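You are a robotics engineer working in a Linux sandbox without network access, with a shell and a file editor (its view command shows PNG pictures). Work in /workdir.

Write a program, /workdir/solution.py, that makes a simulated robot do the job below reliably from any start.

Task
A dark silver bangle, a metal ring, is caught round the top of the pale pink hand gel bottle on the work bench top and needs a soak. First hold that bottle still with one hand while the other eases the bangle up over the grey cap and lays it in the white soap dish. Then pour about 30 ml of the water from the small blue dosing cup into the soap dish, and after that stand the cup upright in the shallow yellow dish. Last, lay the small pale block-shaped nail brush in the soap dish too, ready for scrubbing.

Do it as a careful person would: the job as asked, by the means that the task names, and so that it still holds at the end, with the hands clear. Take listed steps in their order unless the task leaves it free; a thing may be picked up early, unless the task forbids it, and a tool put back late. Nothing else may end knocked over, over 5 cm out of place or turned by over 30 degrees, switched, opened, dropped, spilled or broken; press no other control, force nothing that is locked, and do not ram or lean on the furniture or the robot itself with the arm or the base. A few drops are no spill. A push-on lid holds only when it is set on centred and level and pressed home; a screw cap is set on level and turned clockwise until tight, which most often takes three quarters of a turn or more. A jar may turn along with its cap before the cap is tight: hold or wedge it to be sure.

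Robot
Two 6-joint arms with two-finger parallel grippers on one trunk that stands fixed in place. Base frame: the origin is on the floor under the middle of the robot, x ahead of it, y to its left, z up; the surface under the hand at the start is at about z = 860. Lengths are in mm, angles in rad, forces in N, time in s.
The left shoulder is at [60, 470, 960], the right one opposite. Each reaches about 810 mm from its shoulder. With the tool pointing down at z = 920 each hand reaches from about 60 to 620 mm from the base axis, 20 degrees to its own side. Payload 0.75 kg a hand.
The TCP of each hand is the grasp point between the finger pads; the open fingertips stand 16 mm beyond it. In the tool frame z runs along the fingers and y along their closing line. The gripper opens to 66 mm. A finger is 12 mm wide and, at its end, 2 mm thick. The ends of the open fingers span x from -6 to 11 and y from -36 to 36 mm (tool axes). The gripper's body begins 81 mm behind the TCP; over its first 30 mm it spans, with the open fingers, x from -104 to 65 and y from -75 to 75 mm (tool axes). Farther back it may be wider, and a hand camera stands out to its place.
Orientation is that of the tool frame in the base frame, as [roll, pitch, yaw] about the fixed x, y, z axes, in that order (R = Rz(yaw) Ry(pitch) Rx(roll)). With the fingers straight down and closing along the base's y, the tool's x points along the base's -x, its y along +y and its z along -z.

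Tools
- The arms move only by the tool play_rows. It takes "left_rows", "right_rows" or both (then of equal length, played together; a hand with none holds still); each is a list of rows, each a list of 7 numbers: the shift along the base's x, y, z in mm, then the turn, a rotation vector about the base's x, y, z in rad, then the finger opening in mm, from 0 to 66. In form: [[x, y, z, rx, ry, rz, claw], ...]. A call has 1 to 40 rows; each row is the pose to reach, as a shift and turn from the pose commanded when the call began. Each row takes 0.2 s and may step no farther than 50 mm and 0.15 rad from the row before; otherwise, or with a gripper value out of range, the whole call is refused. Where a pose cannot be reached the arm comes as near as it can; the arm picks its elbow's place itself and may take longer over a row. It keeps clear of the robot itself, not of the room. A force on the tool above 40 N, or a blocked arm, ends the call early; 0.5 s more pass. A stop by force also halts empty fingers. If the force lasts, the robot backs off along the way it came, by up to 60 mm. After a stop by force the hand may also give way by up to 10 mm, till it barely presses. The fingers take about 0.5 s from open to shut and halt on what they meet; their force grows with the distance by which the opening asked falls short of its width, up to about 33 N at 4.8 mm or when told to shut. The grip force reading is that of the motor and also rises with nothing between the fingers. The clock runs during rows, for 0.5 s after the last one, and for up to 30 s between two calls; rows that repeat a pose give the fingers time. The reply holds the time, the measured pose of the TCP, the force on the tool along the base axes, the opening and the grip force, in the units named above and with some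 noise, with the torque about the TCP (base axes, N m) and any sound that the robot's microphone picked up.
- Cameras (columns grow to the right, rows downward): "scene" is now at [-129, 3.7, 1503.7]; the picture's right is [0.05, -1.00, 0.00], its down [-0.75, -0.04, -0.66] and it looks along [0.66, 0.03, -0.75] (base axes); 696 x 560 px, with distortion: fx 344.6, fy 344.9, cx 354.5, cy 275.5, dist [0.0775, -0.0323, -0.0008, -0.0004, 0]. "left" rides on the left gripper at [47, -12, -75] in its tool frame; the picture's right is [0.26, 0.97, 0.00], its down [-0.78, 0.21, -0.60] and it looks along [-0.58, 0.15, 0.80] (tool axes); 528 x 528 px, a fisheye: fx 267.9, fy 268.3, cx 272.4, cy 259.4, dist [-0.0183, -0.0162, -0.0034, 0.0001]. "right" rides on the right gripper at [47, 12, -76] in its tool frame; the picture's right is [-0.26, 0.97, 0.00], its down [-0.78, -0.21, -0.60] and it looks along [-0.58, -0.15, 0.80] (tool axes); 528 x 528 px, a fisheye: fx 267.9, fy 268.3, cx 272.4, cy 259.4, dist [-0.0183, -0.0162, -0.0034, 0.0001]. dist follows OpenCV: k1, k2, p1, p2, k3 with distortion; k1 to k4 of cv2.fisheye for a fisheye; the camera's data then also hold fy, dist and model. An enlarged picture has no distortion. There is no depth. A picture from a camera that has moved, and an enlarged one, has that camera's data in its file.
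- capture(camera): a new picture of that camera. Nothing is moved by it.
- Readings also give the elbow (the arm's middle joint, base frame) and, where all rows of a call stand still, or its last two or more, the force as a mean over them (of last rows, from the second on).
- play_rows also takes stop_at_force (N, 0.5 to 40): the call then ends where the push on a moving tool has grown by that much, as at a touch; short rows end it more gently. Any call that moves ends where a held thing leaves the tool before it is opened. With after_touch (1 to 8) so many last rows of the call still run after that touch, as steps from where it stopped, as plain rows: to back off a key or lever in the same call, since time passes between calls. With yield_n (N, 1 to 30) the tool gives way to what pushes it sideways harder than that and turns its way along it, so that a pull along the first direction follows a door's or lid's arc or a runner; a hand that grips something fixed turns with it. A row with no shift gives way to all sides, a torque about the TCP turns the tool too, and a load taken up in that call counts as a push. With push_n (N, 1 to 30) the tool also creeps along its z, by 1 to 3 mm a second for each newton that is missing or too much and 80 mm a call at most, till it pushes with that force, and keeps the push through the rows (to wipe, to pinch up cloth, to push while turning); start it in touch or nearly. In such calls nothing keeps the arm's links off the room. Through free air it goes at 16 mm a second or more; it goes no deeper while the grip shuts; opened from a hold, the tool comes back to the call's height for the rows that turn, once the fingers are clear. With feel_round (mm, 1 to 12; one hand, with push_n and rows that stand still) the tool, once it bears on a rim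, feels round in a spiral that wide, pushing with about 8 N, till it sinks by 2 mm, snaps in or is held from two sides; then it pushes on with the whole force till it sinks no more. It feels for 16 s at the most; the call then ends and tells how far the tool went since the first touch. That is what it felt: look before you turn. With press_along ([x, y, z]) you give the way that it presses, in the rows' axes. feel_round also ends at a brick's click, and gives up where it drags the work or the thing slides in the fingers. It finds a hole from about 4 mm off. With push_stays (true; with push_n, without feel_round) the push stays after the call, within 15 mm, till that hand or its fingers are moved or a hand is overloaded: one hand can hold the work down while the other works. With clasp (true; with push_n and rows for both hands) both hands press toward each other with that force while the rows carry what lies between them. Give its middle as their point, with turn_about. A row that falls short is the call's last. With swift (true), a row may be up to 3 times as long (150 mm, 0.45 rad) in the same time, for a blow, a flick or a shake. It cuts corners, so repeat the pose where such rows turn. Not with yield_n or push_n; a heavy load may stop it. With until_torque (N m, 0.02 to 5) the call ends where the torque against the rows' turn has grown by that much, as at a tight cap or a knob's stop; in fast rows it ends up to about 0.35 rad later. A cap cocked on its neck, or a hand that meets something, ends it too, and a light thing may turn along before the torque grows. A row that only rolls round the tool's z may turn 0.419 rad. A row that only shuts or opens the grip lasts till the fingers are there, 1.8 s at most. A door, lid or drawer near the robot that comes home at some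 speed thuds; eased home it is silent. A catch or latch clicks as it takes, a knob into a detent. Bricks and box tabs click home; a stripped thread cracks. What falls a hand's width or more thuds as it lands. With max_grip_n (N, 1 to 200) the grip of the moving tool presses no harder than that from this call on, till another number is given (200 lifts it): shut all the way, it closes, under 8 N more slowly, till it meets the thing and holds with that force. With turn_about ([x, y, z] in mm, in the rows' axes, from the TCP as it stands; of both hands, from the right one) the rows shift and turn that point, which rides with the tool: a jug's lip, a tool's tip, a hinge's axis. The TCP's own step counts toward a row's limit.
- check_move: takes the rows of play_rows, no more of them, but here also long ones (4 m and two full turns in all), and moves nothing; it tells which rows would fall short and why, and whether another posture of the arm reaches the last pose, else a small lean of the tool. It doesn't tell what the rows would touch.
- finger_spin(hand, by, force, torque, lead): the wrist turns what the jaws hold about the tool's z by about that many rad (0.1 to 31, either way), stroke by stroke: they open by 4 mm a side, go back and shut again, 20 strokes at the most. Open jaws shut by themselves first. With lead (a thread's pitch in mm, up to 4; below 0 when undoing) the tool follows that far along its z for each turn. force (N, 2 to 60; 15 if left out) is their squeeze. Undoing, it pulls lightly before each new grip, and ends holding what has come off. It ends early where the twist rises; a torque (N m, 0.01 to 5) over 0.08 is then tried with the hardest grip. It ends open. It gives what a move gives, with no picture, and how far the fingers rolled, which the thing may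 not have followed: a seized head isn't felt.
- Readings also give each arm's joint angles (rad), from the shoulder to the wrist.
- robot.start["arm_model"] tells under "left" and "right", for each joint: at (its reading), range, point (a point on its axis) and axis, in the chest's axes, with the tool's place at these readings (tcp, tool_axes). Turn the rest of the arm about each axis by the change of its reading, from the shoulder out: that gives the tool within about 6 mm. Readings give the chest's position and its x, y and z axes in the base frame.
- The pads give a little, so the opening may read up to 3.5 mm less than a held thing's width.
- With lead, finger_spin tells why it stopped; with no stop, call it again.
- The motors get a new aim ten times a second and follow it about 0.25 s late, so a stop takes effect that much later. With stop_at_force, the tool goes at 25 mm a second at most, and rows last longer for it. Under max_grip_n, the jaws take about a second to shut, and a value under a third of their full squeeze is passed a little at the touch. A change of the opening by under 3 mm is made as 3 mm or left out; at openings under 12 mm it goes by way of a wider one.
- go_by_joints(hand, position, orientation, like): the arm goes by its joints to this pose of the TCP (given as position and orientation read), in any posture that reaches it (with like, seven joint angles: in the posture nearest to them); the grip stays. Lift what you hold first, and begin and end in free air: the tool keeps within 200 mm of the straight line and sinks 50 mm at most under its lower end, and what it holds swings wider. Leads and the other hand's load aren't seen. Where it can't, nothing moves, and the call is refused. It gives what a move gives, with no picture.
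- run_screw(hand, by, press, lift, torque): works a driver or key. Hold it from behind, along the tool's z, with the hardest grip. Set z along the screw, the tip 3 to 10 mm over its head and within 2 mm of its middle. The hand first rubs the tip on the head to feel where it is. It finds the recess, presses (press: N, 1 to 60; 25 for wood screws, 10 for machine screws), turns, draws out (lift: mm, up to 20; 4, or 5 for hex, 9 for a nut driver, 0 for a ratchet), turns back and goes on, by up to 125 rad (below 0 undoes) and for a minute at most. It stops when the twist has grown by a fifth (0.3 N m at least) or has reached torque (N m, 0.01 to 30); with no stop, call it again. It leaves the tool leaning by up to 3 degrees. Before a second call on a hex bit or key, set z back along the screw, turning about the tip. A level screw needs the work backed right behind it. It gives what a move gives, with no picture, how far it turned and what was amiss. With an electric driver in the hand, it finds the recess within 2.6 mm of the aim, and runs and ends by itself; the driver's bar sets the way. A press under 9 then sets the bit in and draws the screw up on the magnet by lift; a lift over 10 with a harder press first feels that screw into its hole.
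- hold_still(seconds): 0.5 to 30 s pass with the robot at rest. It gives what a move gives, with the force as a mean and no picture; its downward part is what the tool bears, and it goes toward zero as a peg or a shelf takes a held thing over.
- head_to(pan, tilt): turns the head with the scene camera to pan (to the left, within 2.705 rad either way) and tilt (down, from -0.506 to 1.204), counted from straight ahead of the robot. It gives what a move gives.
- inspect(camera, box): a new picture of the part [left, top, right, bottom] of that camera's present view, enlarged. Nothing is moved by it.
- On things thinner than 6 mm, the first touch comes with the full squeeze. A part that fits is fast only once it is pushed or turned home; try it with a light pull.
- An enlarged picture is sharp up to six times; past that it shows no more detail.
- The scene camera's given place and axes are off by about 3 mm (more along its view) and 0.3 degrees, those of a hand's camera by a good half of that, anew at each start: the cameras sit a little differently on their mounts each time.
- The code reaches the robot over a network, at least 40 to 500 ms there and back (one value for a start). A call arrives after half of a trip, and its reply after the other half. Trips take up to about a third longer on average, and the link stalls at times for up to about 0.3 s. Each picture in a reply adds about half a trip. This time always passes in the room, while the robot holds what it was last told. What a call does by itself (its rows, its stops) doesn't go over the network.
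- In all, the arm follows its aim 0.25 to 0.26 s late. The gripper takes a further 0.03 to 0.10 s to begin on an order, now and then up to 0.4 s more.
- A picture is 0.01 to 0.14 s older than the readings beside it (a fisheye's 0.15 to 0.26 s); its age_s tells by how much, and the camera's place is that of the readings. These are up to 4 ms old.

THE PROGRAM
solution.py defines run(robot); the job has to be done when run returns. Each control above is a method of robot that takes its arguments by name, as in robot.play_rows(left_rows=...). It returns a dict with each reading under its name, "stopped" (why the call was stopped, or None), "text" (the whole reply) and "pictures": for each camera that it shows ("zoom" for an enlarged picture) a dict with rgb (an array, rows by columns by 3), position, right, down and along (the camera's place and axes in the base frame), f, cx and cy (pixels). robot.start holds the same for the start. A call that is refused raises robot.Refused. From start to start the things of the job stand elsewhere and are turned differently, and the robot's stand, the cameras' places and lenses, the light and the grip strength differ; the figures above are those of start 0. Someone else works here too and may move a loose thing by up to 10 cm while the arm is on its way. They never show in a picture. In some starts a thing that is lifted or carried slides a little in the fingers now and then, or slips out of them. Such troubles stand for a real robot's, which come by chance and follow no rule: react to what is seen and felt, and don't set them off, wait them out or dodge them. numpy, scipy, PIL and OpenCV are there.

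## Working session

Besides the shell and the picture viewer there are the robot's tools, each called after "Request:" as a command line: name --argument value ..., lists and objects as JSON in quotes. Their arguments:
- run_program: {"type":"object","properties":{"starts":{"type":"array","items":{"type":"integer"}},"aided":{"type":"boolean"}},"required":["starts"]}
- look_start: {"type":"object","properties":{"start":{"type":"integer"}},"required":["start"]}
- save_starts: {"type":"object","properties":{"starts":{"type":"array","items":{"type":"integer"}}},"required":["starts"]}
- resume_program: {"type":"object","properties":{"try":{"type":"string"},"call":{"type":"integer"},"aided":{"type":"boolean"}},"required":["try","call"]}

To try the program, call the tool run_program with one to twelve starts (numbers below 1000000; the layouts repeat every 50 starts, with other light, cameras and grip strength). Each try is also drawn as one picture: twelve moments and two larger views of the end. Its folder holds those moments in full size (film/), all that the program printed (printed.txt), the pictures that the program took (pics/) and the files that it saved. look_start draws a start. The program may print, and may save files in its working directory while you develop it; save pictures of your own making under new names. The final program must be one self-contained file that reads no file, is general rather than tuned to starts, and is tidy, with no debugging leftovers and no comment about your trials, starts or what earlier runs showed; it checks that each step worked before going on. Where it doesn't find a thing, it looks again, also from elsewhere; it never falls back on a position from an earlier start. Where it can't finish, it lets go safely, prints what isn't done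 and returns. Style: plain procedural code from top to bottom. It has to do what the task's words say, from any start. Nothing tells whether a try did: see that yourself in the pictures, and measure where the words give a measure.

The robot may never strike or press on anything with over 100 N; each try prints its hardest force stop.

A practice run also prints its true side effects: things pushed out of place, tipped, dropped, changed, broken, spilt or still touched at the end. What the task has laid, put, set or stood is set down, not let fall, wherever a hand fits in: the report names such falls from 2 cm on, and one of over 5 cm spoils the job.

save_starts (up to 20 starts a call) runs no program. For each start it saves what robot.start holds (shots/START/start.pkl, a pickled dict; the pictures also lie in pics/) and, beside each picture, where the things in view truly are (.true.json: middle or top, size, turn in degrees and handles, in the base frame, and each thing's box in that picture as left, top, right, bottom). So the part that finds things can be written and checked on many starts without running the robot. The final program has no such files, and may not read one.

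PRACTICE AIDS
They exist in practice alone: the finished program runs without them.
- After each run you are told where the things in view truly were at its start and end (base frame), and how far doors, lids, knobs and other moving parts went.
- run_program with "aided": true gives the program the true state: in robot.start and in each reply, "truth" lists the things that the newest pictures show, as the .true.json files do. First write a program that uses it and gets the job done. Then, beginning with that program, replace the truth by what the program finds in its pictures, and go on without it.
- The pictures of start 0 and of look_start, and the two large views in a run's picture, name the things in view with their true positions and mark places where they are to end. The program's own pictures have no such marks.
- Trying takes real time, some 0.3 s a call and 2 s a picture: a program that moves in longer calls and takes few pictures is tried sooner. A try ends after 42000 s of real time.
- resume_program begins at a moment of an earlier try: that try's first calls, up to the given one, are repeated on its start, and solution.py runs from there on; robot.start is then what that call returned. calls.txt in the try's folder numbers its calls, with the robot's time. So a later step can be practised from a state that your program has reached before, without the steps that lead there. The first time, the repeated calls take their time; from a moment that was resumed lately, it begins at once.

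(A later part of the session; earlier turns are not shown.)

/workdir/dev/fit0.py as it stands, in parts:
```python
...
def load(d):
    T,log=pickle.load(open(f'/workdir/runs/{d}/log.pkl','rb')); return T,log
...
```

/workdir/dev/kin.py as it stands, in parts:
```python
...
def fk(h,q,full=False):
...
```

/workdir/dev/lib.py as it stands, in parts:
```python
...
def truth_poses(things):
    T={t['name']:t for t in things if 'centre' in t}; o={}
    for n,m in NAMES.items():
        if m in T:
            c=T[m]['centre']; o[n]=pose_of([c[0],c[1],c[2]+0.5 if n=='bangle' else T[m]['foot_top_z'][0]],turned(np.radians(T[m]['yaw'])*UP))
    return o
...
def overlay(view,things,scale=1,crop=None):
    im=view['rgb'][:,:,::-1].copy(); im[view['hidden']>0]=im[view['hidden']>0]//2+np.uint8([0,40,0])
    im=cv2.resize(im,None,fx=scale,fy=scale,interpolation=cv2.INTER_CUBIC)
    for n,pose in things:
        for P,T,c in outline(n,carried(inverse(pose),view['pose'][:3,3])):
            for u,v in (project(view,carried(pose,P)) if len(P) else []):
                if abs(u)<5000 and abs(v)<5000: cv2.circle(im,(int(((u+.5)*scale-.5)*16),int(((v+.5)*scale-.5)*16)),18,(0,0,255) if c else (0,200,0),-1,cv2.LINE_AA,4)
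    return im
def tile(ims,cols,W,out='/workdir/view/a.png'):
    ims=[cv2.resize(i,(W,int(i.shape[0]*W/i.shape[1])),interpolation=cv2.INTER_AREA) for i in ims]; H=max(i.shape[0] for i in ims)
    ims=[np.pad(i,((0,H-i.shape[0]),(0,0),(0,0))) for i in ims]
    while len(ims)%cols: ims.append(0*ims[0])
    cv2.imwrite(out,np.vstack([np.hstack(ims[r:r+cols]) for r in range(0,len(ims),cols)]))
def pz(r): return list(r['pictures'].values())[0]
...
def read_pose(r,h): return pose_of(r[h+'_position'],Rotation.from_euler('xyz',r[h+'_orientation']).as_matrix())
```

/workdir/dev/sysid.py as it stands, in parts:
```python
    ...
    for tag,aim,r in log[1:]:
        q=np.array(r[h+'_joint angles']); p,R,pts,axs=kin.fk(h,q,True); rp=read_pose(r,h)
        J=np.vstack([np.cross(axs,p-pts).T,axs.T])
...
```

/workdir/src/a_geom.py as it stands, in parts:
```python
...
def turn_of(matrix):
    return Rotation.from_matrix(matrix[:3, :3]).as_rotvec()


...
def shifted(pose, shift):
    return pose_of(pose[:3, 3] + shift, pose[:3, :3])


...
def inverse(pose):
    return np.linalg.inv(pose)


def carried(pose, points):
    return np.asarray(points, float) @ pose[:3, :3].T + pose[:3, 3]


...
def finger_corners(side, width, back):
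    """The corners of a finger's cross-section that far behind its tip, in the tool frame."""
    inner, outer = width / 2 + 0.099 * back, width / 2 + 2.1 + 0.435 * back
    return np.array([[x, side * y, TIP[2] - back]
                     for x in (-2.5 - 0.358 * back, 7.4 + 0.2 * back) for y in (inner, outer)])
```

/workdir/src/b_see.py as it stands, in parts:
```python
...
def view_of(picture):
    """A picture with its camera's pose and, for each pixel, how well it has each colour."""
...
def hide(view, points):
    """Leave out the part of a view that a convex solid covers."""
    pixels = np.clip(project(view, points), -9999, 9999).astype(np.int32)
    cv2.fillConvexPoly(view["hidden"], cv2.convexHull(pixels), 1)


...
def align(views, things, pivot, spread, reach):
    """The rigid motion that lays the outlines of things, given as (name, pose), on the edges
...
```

View /workdir/view/a.png

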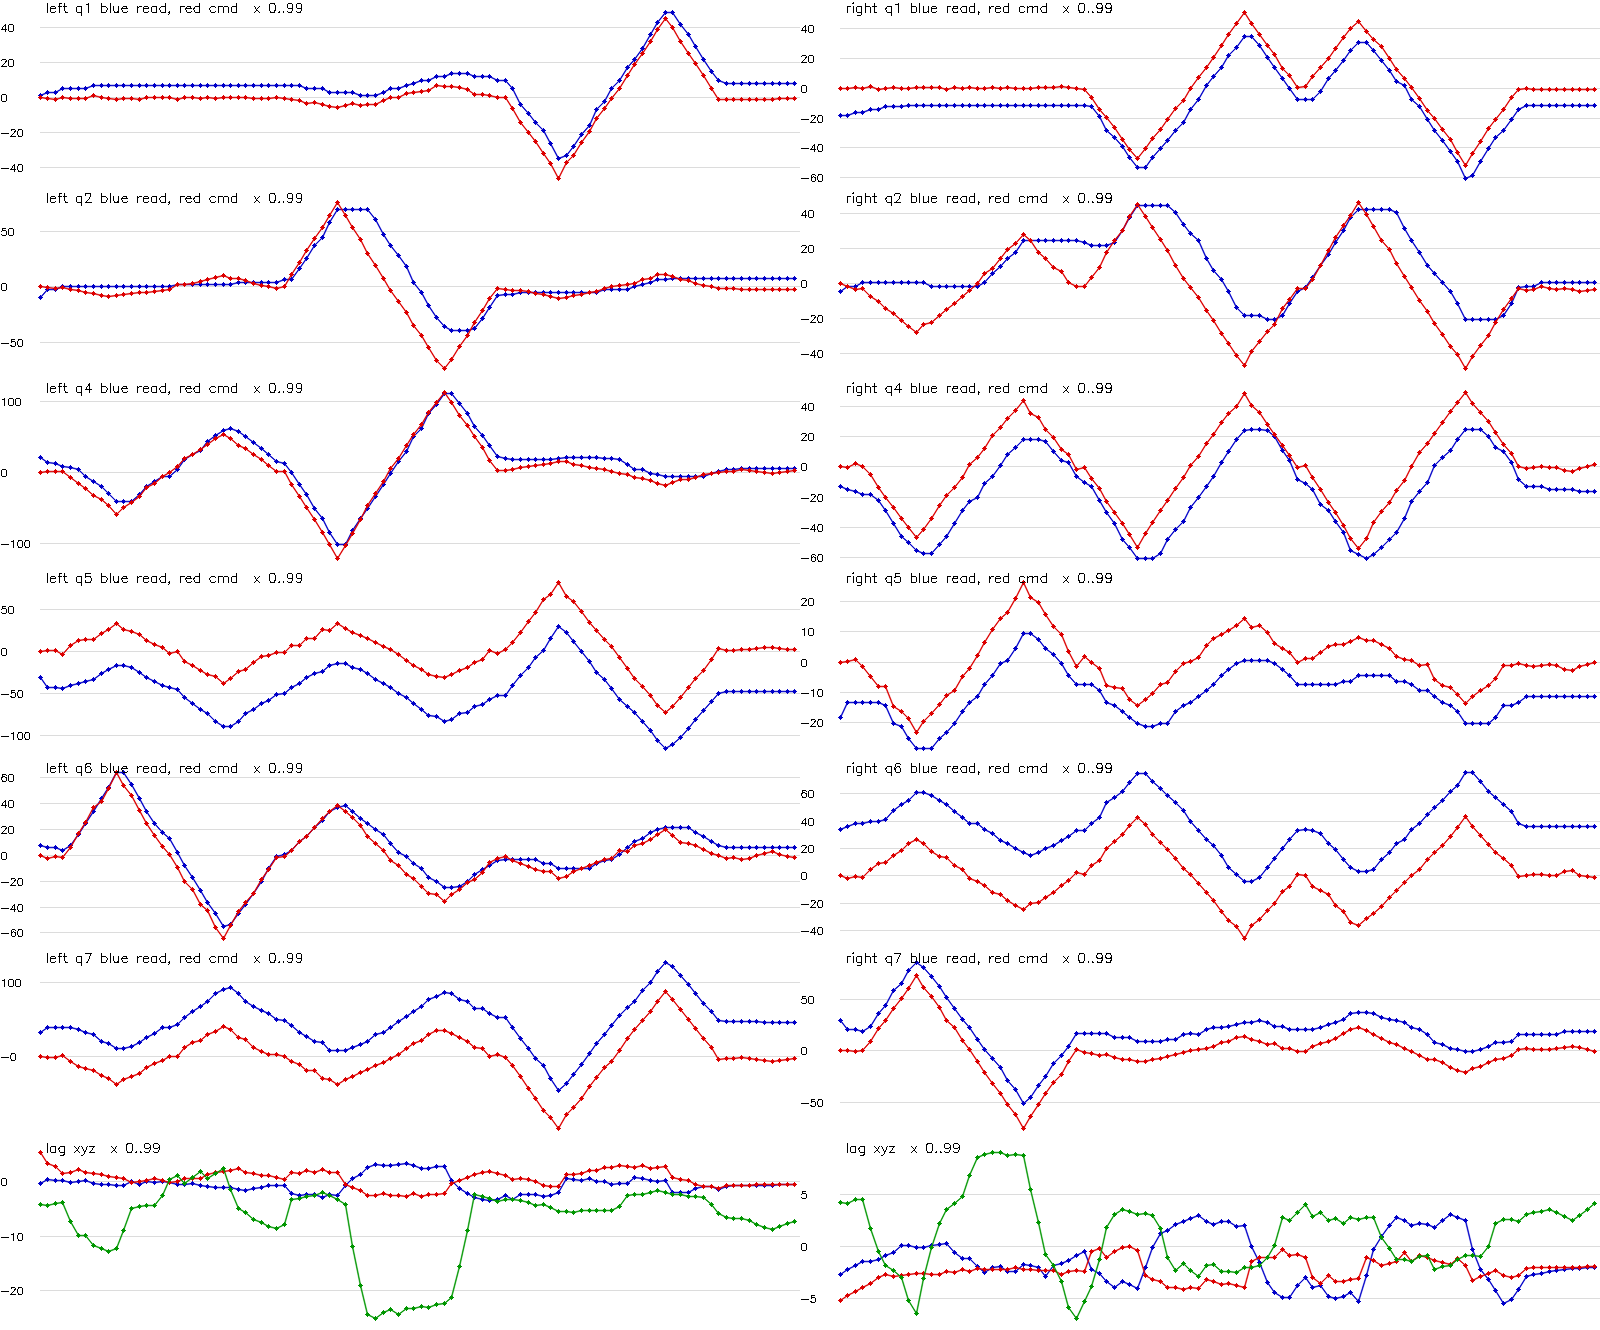

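```bash
cd /workdir
cat > dev/v7.py <<'EOF'
import sys; sys.path.insert(0,'dev')
from lib import *
k=sys.argv[1]
st,T,log=pickle.load(open(f'runs/007_start{k}/log.pkl','rb'))
P=truth_poses(T.values()); ims=[]
for tag,h,rd,r in log:
    if h is None: continue
    v=view_of(pz(r)); im=overlay(v,list(P.items()),1); cv2.putText(im,tag,(5,20),0,.7,(0,0,255),2); ims.append(im)
tile(ims,4,500)
EOF
python dev/v7.py 1
```

```text
(no output)
```

View /workdir/view/a.png

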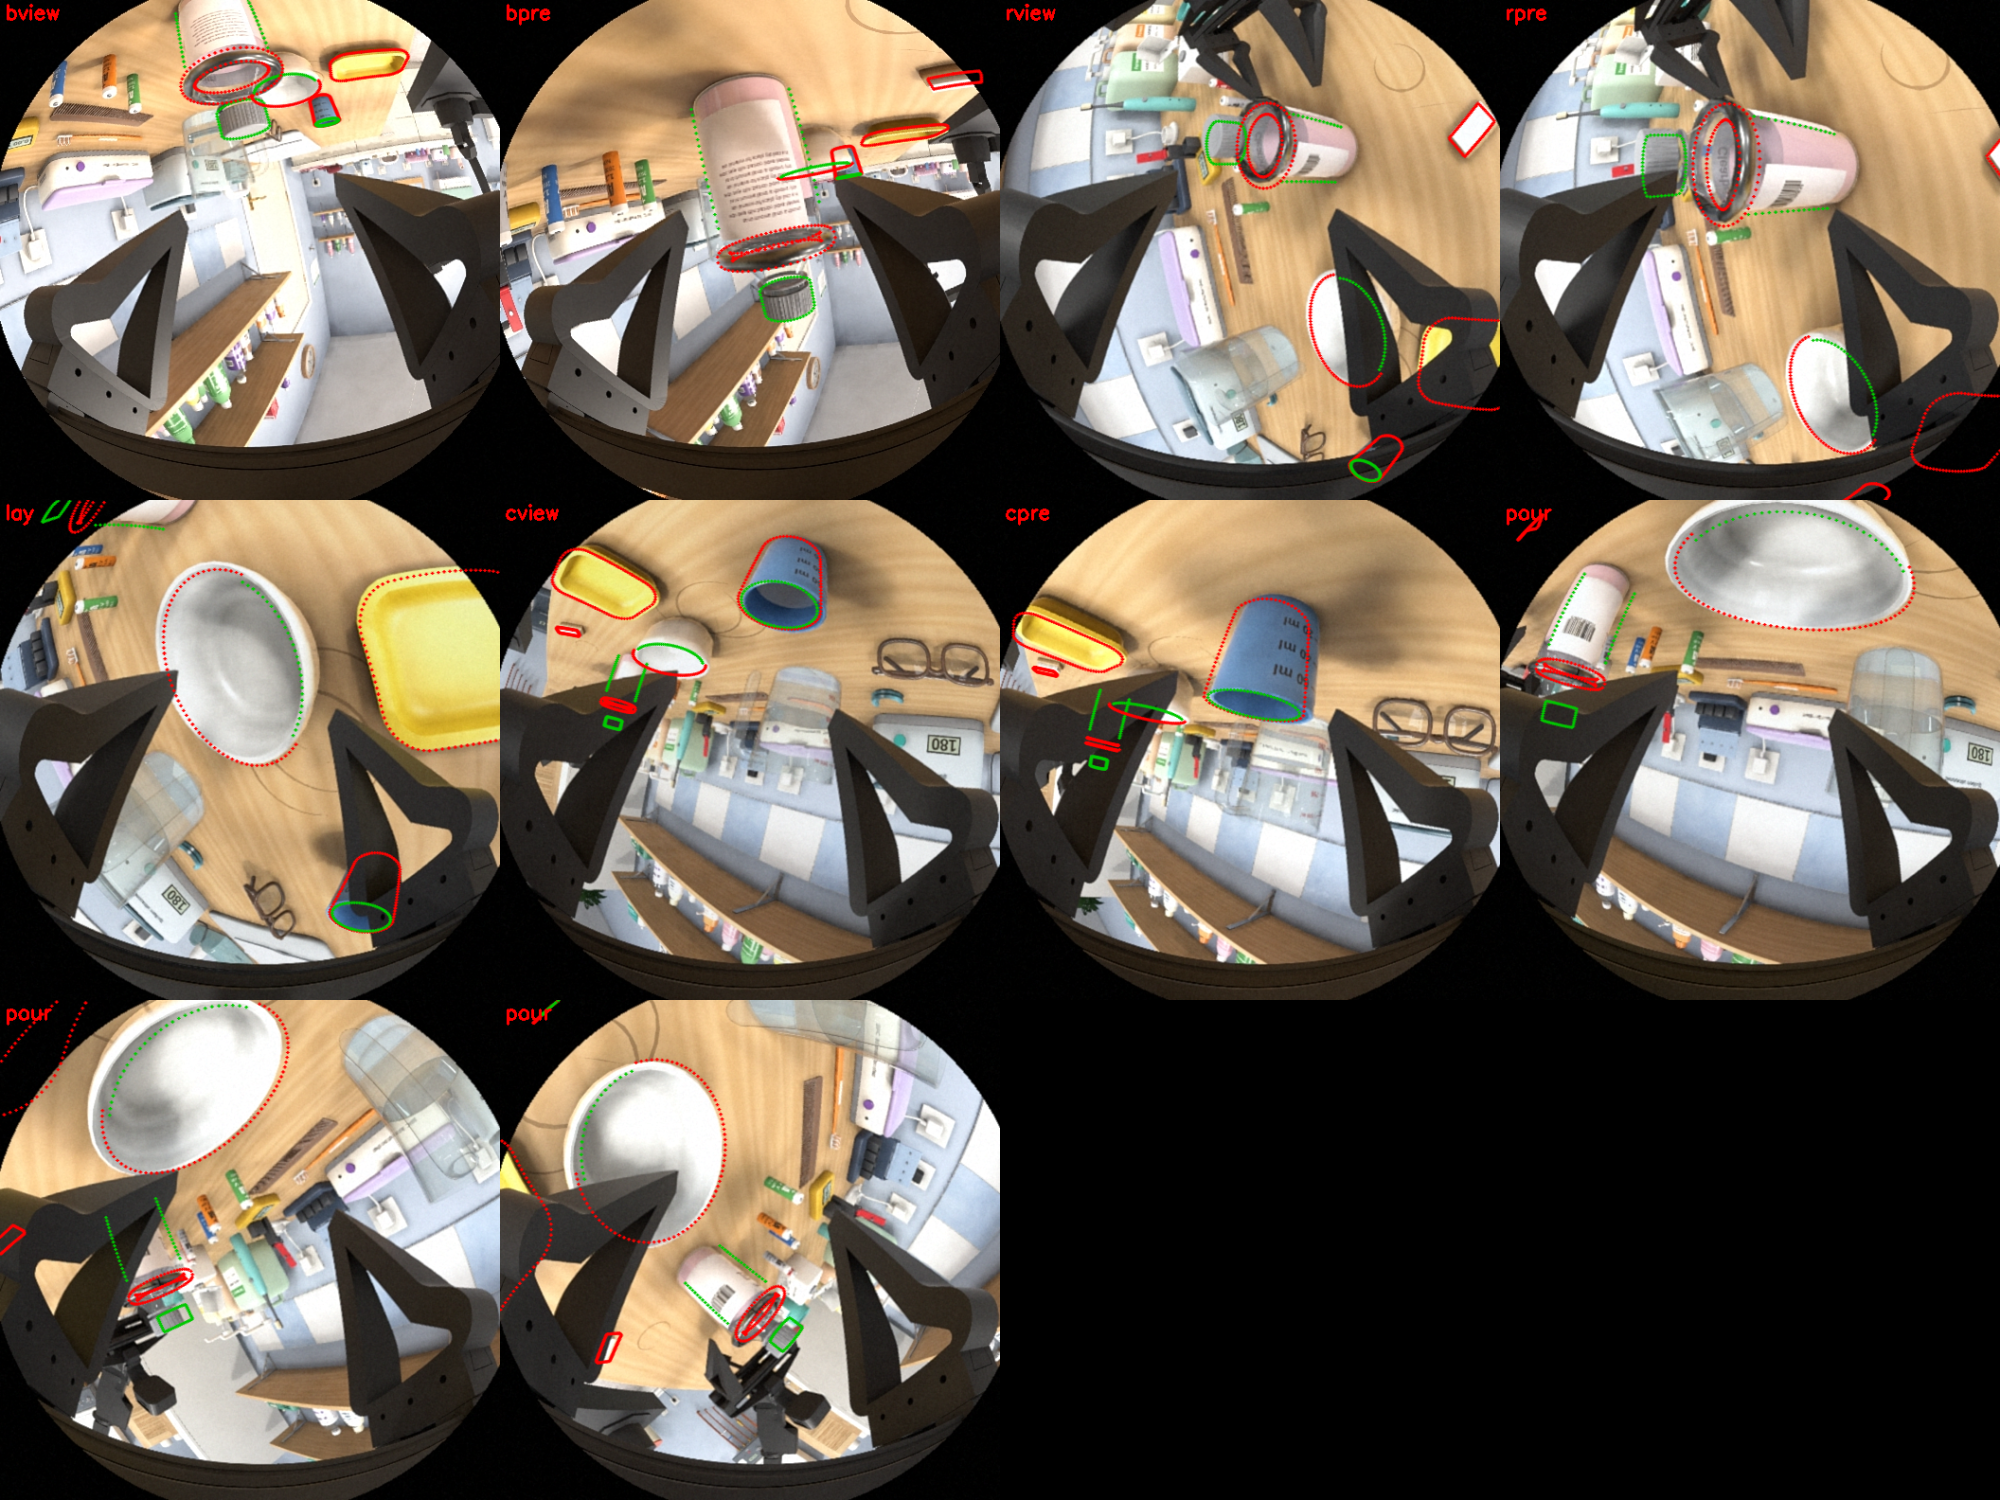

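```bash
cd /workdir && cat > dev/err7.py <<'EOF'
import sys; sys.path.insert(0,'dev')
from lib import *
import kin
def mask_hand(v,tool,width=66):
    for side in(-1,1):
        for a,b in((0,20),(20,40),(40,60),(60,80)):
            hide(v,carried(tool,np.vstack([finger_corners(side,width,a),finger_corners(side,width,b)])))
    v['hidden']=cv2.dilate(v['hidden'],np.ones((5,5),np.uint8))
    yy,xx=np.mgrid[:528,:528]; v['hidden'][(np.hypot(xx-264,yy-264)>255)|(yy>440)]=1
for k in sys.argv[1:]:
    st,T,log=pickle.load(open(f'runs/007_start{k}/log.pkl','rb'))
    P=truth_poses(T.values()); ims=[]; mount={}
    for tag,h,rd,r in log:
        if h is None: continue
        v=view_of(pz(r)); tool=read_pose(rd,h)
        m,sc,_=align([v],[('fingers',tool)],tool[:3,3],[3,3,3,0,0,0],5)
        cal=tool[:3,:3].T@m[:3,3]
        v['pose']=shifted(v['pose'],-m[:3,3]); im0=overlay(v,[('fingers',tool)])
        mask_hand(v,tool)
        th=list(P.items())
        # things hide each other
        m,s2,vis=align([v],th,tool[:3,3],[8,8,8,.05,.05,.05],12)
        true=inverse(m)@tool; dp=true[:3,3]-tool[:3,3]; dr=turn_of(true@inverse(tool))
        q=np.array(rd[h+'_joint angles']); p,R,pts,axs=kin.fk(h,q,True); J=np.vstack([np.cross(axs,p-pts).T,axs.T])
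        print(k,tag.ljust(5),h[0],'cal',cal.round(1),'%.2f'%sc,'| %.2f'%s2,'dp',dp.round(1),'dr',np.degrees(dr).round(1),'tool dp',(tool[:3,:3].T@dp).round(1),'dr',np.degrees(tool[:3,:3].T@dr).round(1),'dq',np.degrees(np.linalg.solve(J,np.r_[dp,dr])).round(1))
        im=overlay(v,[(n,m@p) for n,p in th]+[('fingers',tool)],1); cv2.putText(im,tag,(5,20),0,.7,(0,0,255),2); ims.append(im)
tile(ims,4,500)
EOF
python dev/err7.py 1 2 11 13
```

```text
1 bview r cal [ 0.5 -0.4  2.6] 1.00 | 0.68 dp [ 1.6  0.8 -2.5] dr [-0.2  1.  -0.3] tool dp [ 1.7 -1.3  2.2] dr [-0.1  0.4  0.9] dq [ 0.1  0.5 -0.4 -0.5 -0.1  1.2]
1 bpre  r cal [ 2.7 -1.4  4.2] 0.52 | 0.68 dp [ 0.3 -0.2 -5.3] dr [ 0.  -0.1  0. ] tool dp [ 4.8 -0.4  2.3] dr [-0.  -0.  -0.1] dq [-0.   0.7  0.2  0.8  0.1 -1.3]
1 rview l cal [-0.6  1.3  1.2] 0.48 | 0.76 dp [ 3.4  1.2 -5.3] dr [0.6 0.6 1.5] tool dp [-3.2  3.6  4.2] dr [-0.9 -1.3 -0.8] dq [ 0.   0.8 -0.9 -1.4  1.5  2.1]
1 rpre  l cal [-0.9  0.8  0.4] 0.47 | 0.79 dp [ 3.6  0.6 -5. ] dr [0.5 0.4 1.9] tool dp [-3.1  3.2  4.4] dr [-0.6 -1.6 -1. ] dq [ 0.2  1.  -1.2 -2.7  1.8  3.6]
1 lay   l cal [-0.3  0.  -0.2] 0.36 | 0.73 dp [ 2.5  1.1 -2.3] dr [1.5 2.6 2.1] tool dp [-2.5  0.4  2.5] dr [-2.9 -0.4 -2.2] dq [-0.1  1.6 -3.3 -0.6  4.6  2.5]
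1 cview l cal [-0.8  2.3 -0.1] 0.26 | 0.65 dp [ 3.5 -2.6 -1. ] dr [ 0.2  1.5 -0.3] tool dp [-2.1  1.   3.8] dr [ 0.9  1.2 -0.6] dq [-0.   1.3 -1.9 -2.2  1.7  2.7]
1 cpre  l cal [-0.   2.3 -0.3] 0.31 | 0.65 dp [ 5.2 -6.6 -0.7] dr [-0.3  2.1 -0.4] tool dp [-5.1 -0.3  6.7] dr [ 1.5  1.1 -1.1] dq [ 0.1  1.6 -2.7 -5.9  1.6  7.1]
1 pour  l cal [-0.2  0.8  0.4] 0.28 | 0.69 dp [ 7.4  2.1 -2.1] dr [-0.   1.1  0.3] tool dp [-1.7  5.5  5.5] dr [ 0.1  0.9 -0.6] dq [-1.   0.8 -1.5  3.7  0.4 -3.5]
1 pour  l cal [-0.5  2.8 -0.4] 0.32 | 0.57 dp [ 7.3  1.2 -1.6] dr [-1.8 -1.4 -5.4] tool dp [2.1 4.8 5.4] dr [ 1.3 -5.   2.8] dq [-2.4 -0.8  2.8  3.8 -7.9 -7.2]
1 pour  l cal [ 2.7 -2.7 -0.2] 0.51 | 0.69 dp [ 4.   3.  -4.2] dr [-0.5 -0.1  1. ] tool dp [ 4.5 -2.   4.2] dr [-0.3  0.5 -0.9] dq [-0.4  0.4  0.4 -1.6 -0.6  2.3]
2 bview r cal [0.4 2.  0.9] 0.49 | 0.31 dp [ 5.1 -6.8 -0.9] dr [-0.9  1.7  1.6] tool dp [ 3.  -6.8 -4.2] dr [-2.1  1.4  0.5] dq [-1.6  1.8 -2.7 -3.1  3.3  2.2]
2 bpre  r cal [-0.1  2.1 -0.2] 0.48 | 0.45 dp [ 2.5 -9.7  3.8] dr [-0.4  2.3 -0.7] tool dp [ 0.3 -5.4 -9.3] dr [-0.3  1.1  2.2] dq [-1.7 -0.7 -0.9 -3.7  0.7  5. ]
2 rview l cal [ 3.6 -1.5 -0.7] 0.51 | 0.77 dp [-2.8 -5.1  4.2] dr [-2.1  2.2  1.8] tool dp [ 5.3 -4.8 -0.6] dr [ 0.2  0.2 -3.5] dq [ 0.5  0.5 -1.6  0.3  0.9  3.2]
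2 rpre  l cal [-1.6  4.5  1. ] 0.44 | 0.81 dp [ 1.9  1.4 -8.2] dr [-2.1  2.   0.4] tool dp [-2.4  6.9  4.4] dr [ 0.4  1.2 -2.7] dq [-0.7 -0.1  2.   1.4 -3.   1.4]
2 lay   l cal [-3.5  0.5 -1.1] 0.40 | 0.87 dp [ 2.3  2.3 -2.7] dr [-1.4  2.4  4. ] tool dp [-3.3  1.5  2.2] dr [-0.7  0.1 -4.8] dq [-0.6  0.5 -0.4  0.8  0.6  3.6]
2 cview l cal [ 0.5 -2.3 -0.2] 0.77 | 0.46 dp [3.9 2.4 3.3] dr [-1.1  2.   0.1] tool dp [-2.1  4.5 -2.7] dr [ 1.5 -0.2 -1.8] dq [-2.2  0.7 -1.1  1.7  3.1 -0.9]
2 cpre  l cal [-0.9  1.   0.1] 0.41 | 0.59 dp [ 8.5  6.  -1.5] dr [-0.9  2.  -1.2] tool dp [ 2.2 10.3 -0.3] dr [ 2.4  0.1 -0.8] dq [-4.2  1.7 -1.4 -2.   5.3 -0.2]
2 pour  l cal [ 0.8  4.2 -1.5] 0.41 | 0.51 dp [-1.3  8.3 -1. ] dr [-0.9  2.9  0.7] tool dp [ 3.9  6.7 -3.5] dr [ 0.8  2.1 -2.2] dq [-1.3 -1.1  0.6  8.3 -0.3 -6.5]
2 pour  l cal [-0.9  0.3 -0.4] 0.35 | 0.38 dp [  3.3 -10.6  -3.5] dr [-1.3  0.8  0. ] tool dp [-7.5 -3.   8.4] dr [ 0.6 -0.7 -1.2] dq [ 0.1  1.8 -1.9  1.3 -0.7  0. ]
2 pour  l cal [-3.   0.9 -0.7] 0.14 | 0.35 dp [ -1.7 -10.3  -4.2] dr [-0.4 -0.8  1.5] tool dp [-9.9 -0.9  5.3] dr [-0.9  1.2 -0.9] dq [ 1.8  1.7 -1.  -6.2  1.3  8. ]
11 bview r cal [-0.1 -0.8 -1.3] 0.43 | 0.76 dp [-3.6  1.6  3.4] dr [-2.  -1.8  1.6] tool dp [-3.3  3.9 -1.1] dr [-0.5  1.4 -2.8] dq [ 0.7 -0.7 -0.9 -3.2 -0.1  0.8]
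11 bpre  r cal [ 3.2 -0.5  0.3] 0.41 | 0.31 dp [-5.2  5.3 -5.8] dr [1.7 1.7 1. ] tool dp [3.7 6.6 5.7] dr [-1.9 -1.1  1.5] dq [ 0.3  1.8  0.2  1.4  2.3 -0.8]
11 rview l cal [0.1 4.1 3.1] 0.42 | 0.38 dp [-17.9  -4.1   0.8] dr [-0.8 -4.4  2.4] tool dp [16.7  3.2 -6.9] dr [ 3.3 -3.7  1.3] dq [  4.2  -0.6   2.7 -24.    1.   23.7]
11 rpre  l cal [-0.4  1.9  0.7] 0.73 | 0.79 dp [-11.   -6.6   1.1] dr [-1.9  0.2 -1.1] tool dp [12.8 -0.2 -1.6] dr [ 1.4  1.6 -0.5] dq [ 1.  -0.2  0.9 -4.4 -2.   5.4]
11 lay   l cal [ 0.7 -2.8  1.1] 0.45 | 0.72 dp [ -1.9 -10.7   3.7] dr [-1.2 -0.9  0.6] tool dp [ 7.3 -8.8  1.1] dr [ 1.5 -0.5 -0.4] dq [ 1.2  0.6 -1.1 -1.8 -1.   2.9]
11 cview l cal [ 3.5 -1.5 -0.3] 0.56 | 0.71 dp [-1.7  3.4  2.5] dr [-0.5 -1.5  2.1] tool dp [ 0.6  0.2 -4.5] dr [-2.2 -1.2 -0.6] dq [ 0.7 -2.1  1.6 -0.2 -2.7  1.4]
11 cpre  l cal [ 4.1 -1.4  2.3] 0.51 | 0.64 dp [-1.9  4.9 -9.9] dr [ 0.1 -0.2  2.2] tool dp [10.8  0.9  2.8] dr [-1.8  0.  -1.3] dq [ 0.5  0.3  2.2  6.5 -2.7 -5.3]
11 pour  l cal [-2.5 -5.8  0.8] 0.42 | 0.71 dp [-16.2 -12.2  -0.9] dr [-1.8 -1.9  6.4] tool dp [  3.4 -19.8  -2.6] dr [-5.  -2.7 -4. ] dq [  5.2   1.4  -0.5 -19.2   5.7  25.1]
11 pour  l cal [ 1.6 -1.4  0.6] 0.34 | 0.54 dp [-13.4  -8.5  -4.3] dr [-3.2 -0.8  5.2] tool dp [ -8.  -14.3  -0.6] dr [-3.9  0.5 -4.7] dq [  3.7   0.8   1.2 -16.    1.6  22.1]
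11 pour  l cal [-2.7 -2.8 -1.1] 0.57 | 0.49 dp [-16.1  -5.4  -6.5] dr [-4.2 -2.1  3.1] tool dp [-14.9 -10.2  -2.5] dr [-4.4  1.3 -3.4] dq [  3.3  -0.4   4.4 -18.9  -2.3  23.7]
13 bview r cal [ 0.7 -0.   1.7] 0.99 | 0.63 dp [ 0.8 -1.1 -2.6] dr [-0.9  0.2 -1.5] tool dp [ 2.7 -1.1  0.4] dr [1.4 0.9 0.6] dq [ 0.3 -0.6  0.7 -0.6 -1.9  0.9]
13 bpre  r cal [-0.1  0.2  1.7] 0.97 | 0.51 dp [-3.5 -4.4 -7. ] dr [-0.4 -1.6 -0.8] tool dp [ 8.6  2.  -1.6] dr [ 1.4 -0.1 -1.1] dq [-0.3 -0.2  2.3  2.4 -1.  -4.3]
13 rview l cal [ 0.2 -0.7  2.9] 0.72 | 0.77 dp [11.   7.6 -5.5] dr [-0.4  4.2  2.9] tool dp [-13.2   3.7   4.7] dr [-2.5 -0.5 -4.4] dq [-1.4  1.  -2.1  4.   3.  -0. ]
13 rpre  l cal [ 2.1 -0.2  0.5] 0.28 | 0.78 dp [ 6.6  5.8 -3.9] dr [-0.3  4.5  3.4] tool dp [-8.8  3.3  2.1] dr [-2.7 -0.9 -4.9] dq [-0.7  1.2 -3.2  2.7  4.5  1.8]
13 lay   l cal [ 0.7 -1.1  0.4] 0.58 | 0.62 dp [ 7.3  9.6 -5.9] dr [-2.2  3.5  0.3] tool dp [-11.7   5.8   3.4] dr [-0.4  3.3 -2.4] dq [-2.4 -0.5  1.9  5.7 -1.  -2.9]
13 cview l cal [-2.3 -0.1  1.7] 0.35 | 0.36 dp [  2.8 -13.2   6.6] dr [3.1 2.4 0.2] tool dp [-12.7  -6.7   4.4] dr [-0.4  3.9  0. ] dq [  3.4   1.1  -4.8 -14.5   1.3  16.2]
13 cpre  l cal [-0.1  0.5 -1.7] 0.55 | 0.37 dp [ 4.5 -3.9  0.3] dr [-6.5 -0.8  0.2] tool dp [-4.2  0.6  4.2] dr [ 2.5 -5.3 -2.9] dq [ -2.1   1.6   1.3  21.1   3.6 -19.2]
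13 pour  l cal [-1.   3.6  0.1] 0.23 | 0.69 dp [14.1 14.3 -3.8] dr [-2.8  3.4 -2.3] tool dp [ 0.9 19.9  4.7] dr [ 4.4  1.2 -1.9] dq [-3.7 -1.9  3.6 10.1 -4.9 -8.1]
13 pour  l cal [-11.8   0.7  -1.9] 0.33 | 0.60 dp [ 5.1 -1.3  2.9] dr [-2.6  1.5 -2.8] tool dp [-1.8  5.4  1.9] dr [ 2.3 -3.4 -0.5] dq [-1.7 -0.6  0.7  6.9 -3.5 -5.9]
13 pour  l cal [ 0.8 -0.3 -1.8] 0.43 | 0.68 dp [ 7.3  7.4 -0. ] dr [-0.6  4.6  2.5] tool dp [10.3  0.8  1.3] dr [ 3.4 -0.2 -4.1] dq [-1.4  1.1 -3.8  6.1  4.5 -2.3]
```

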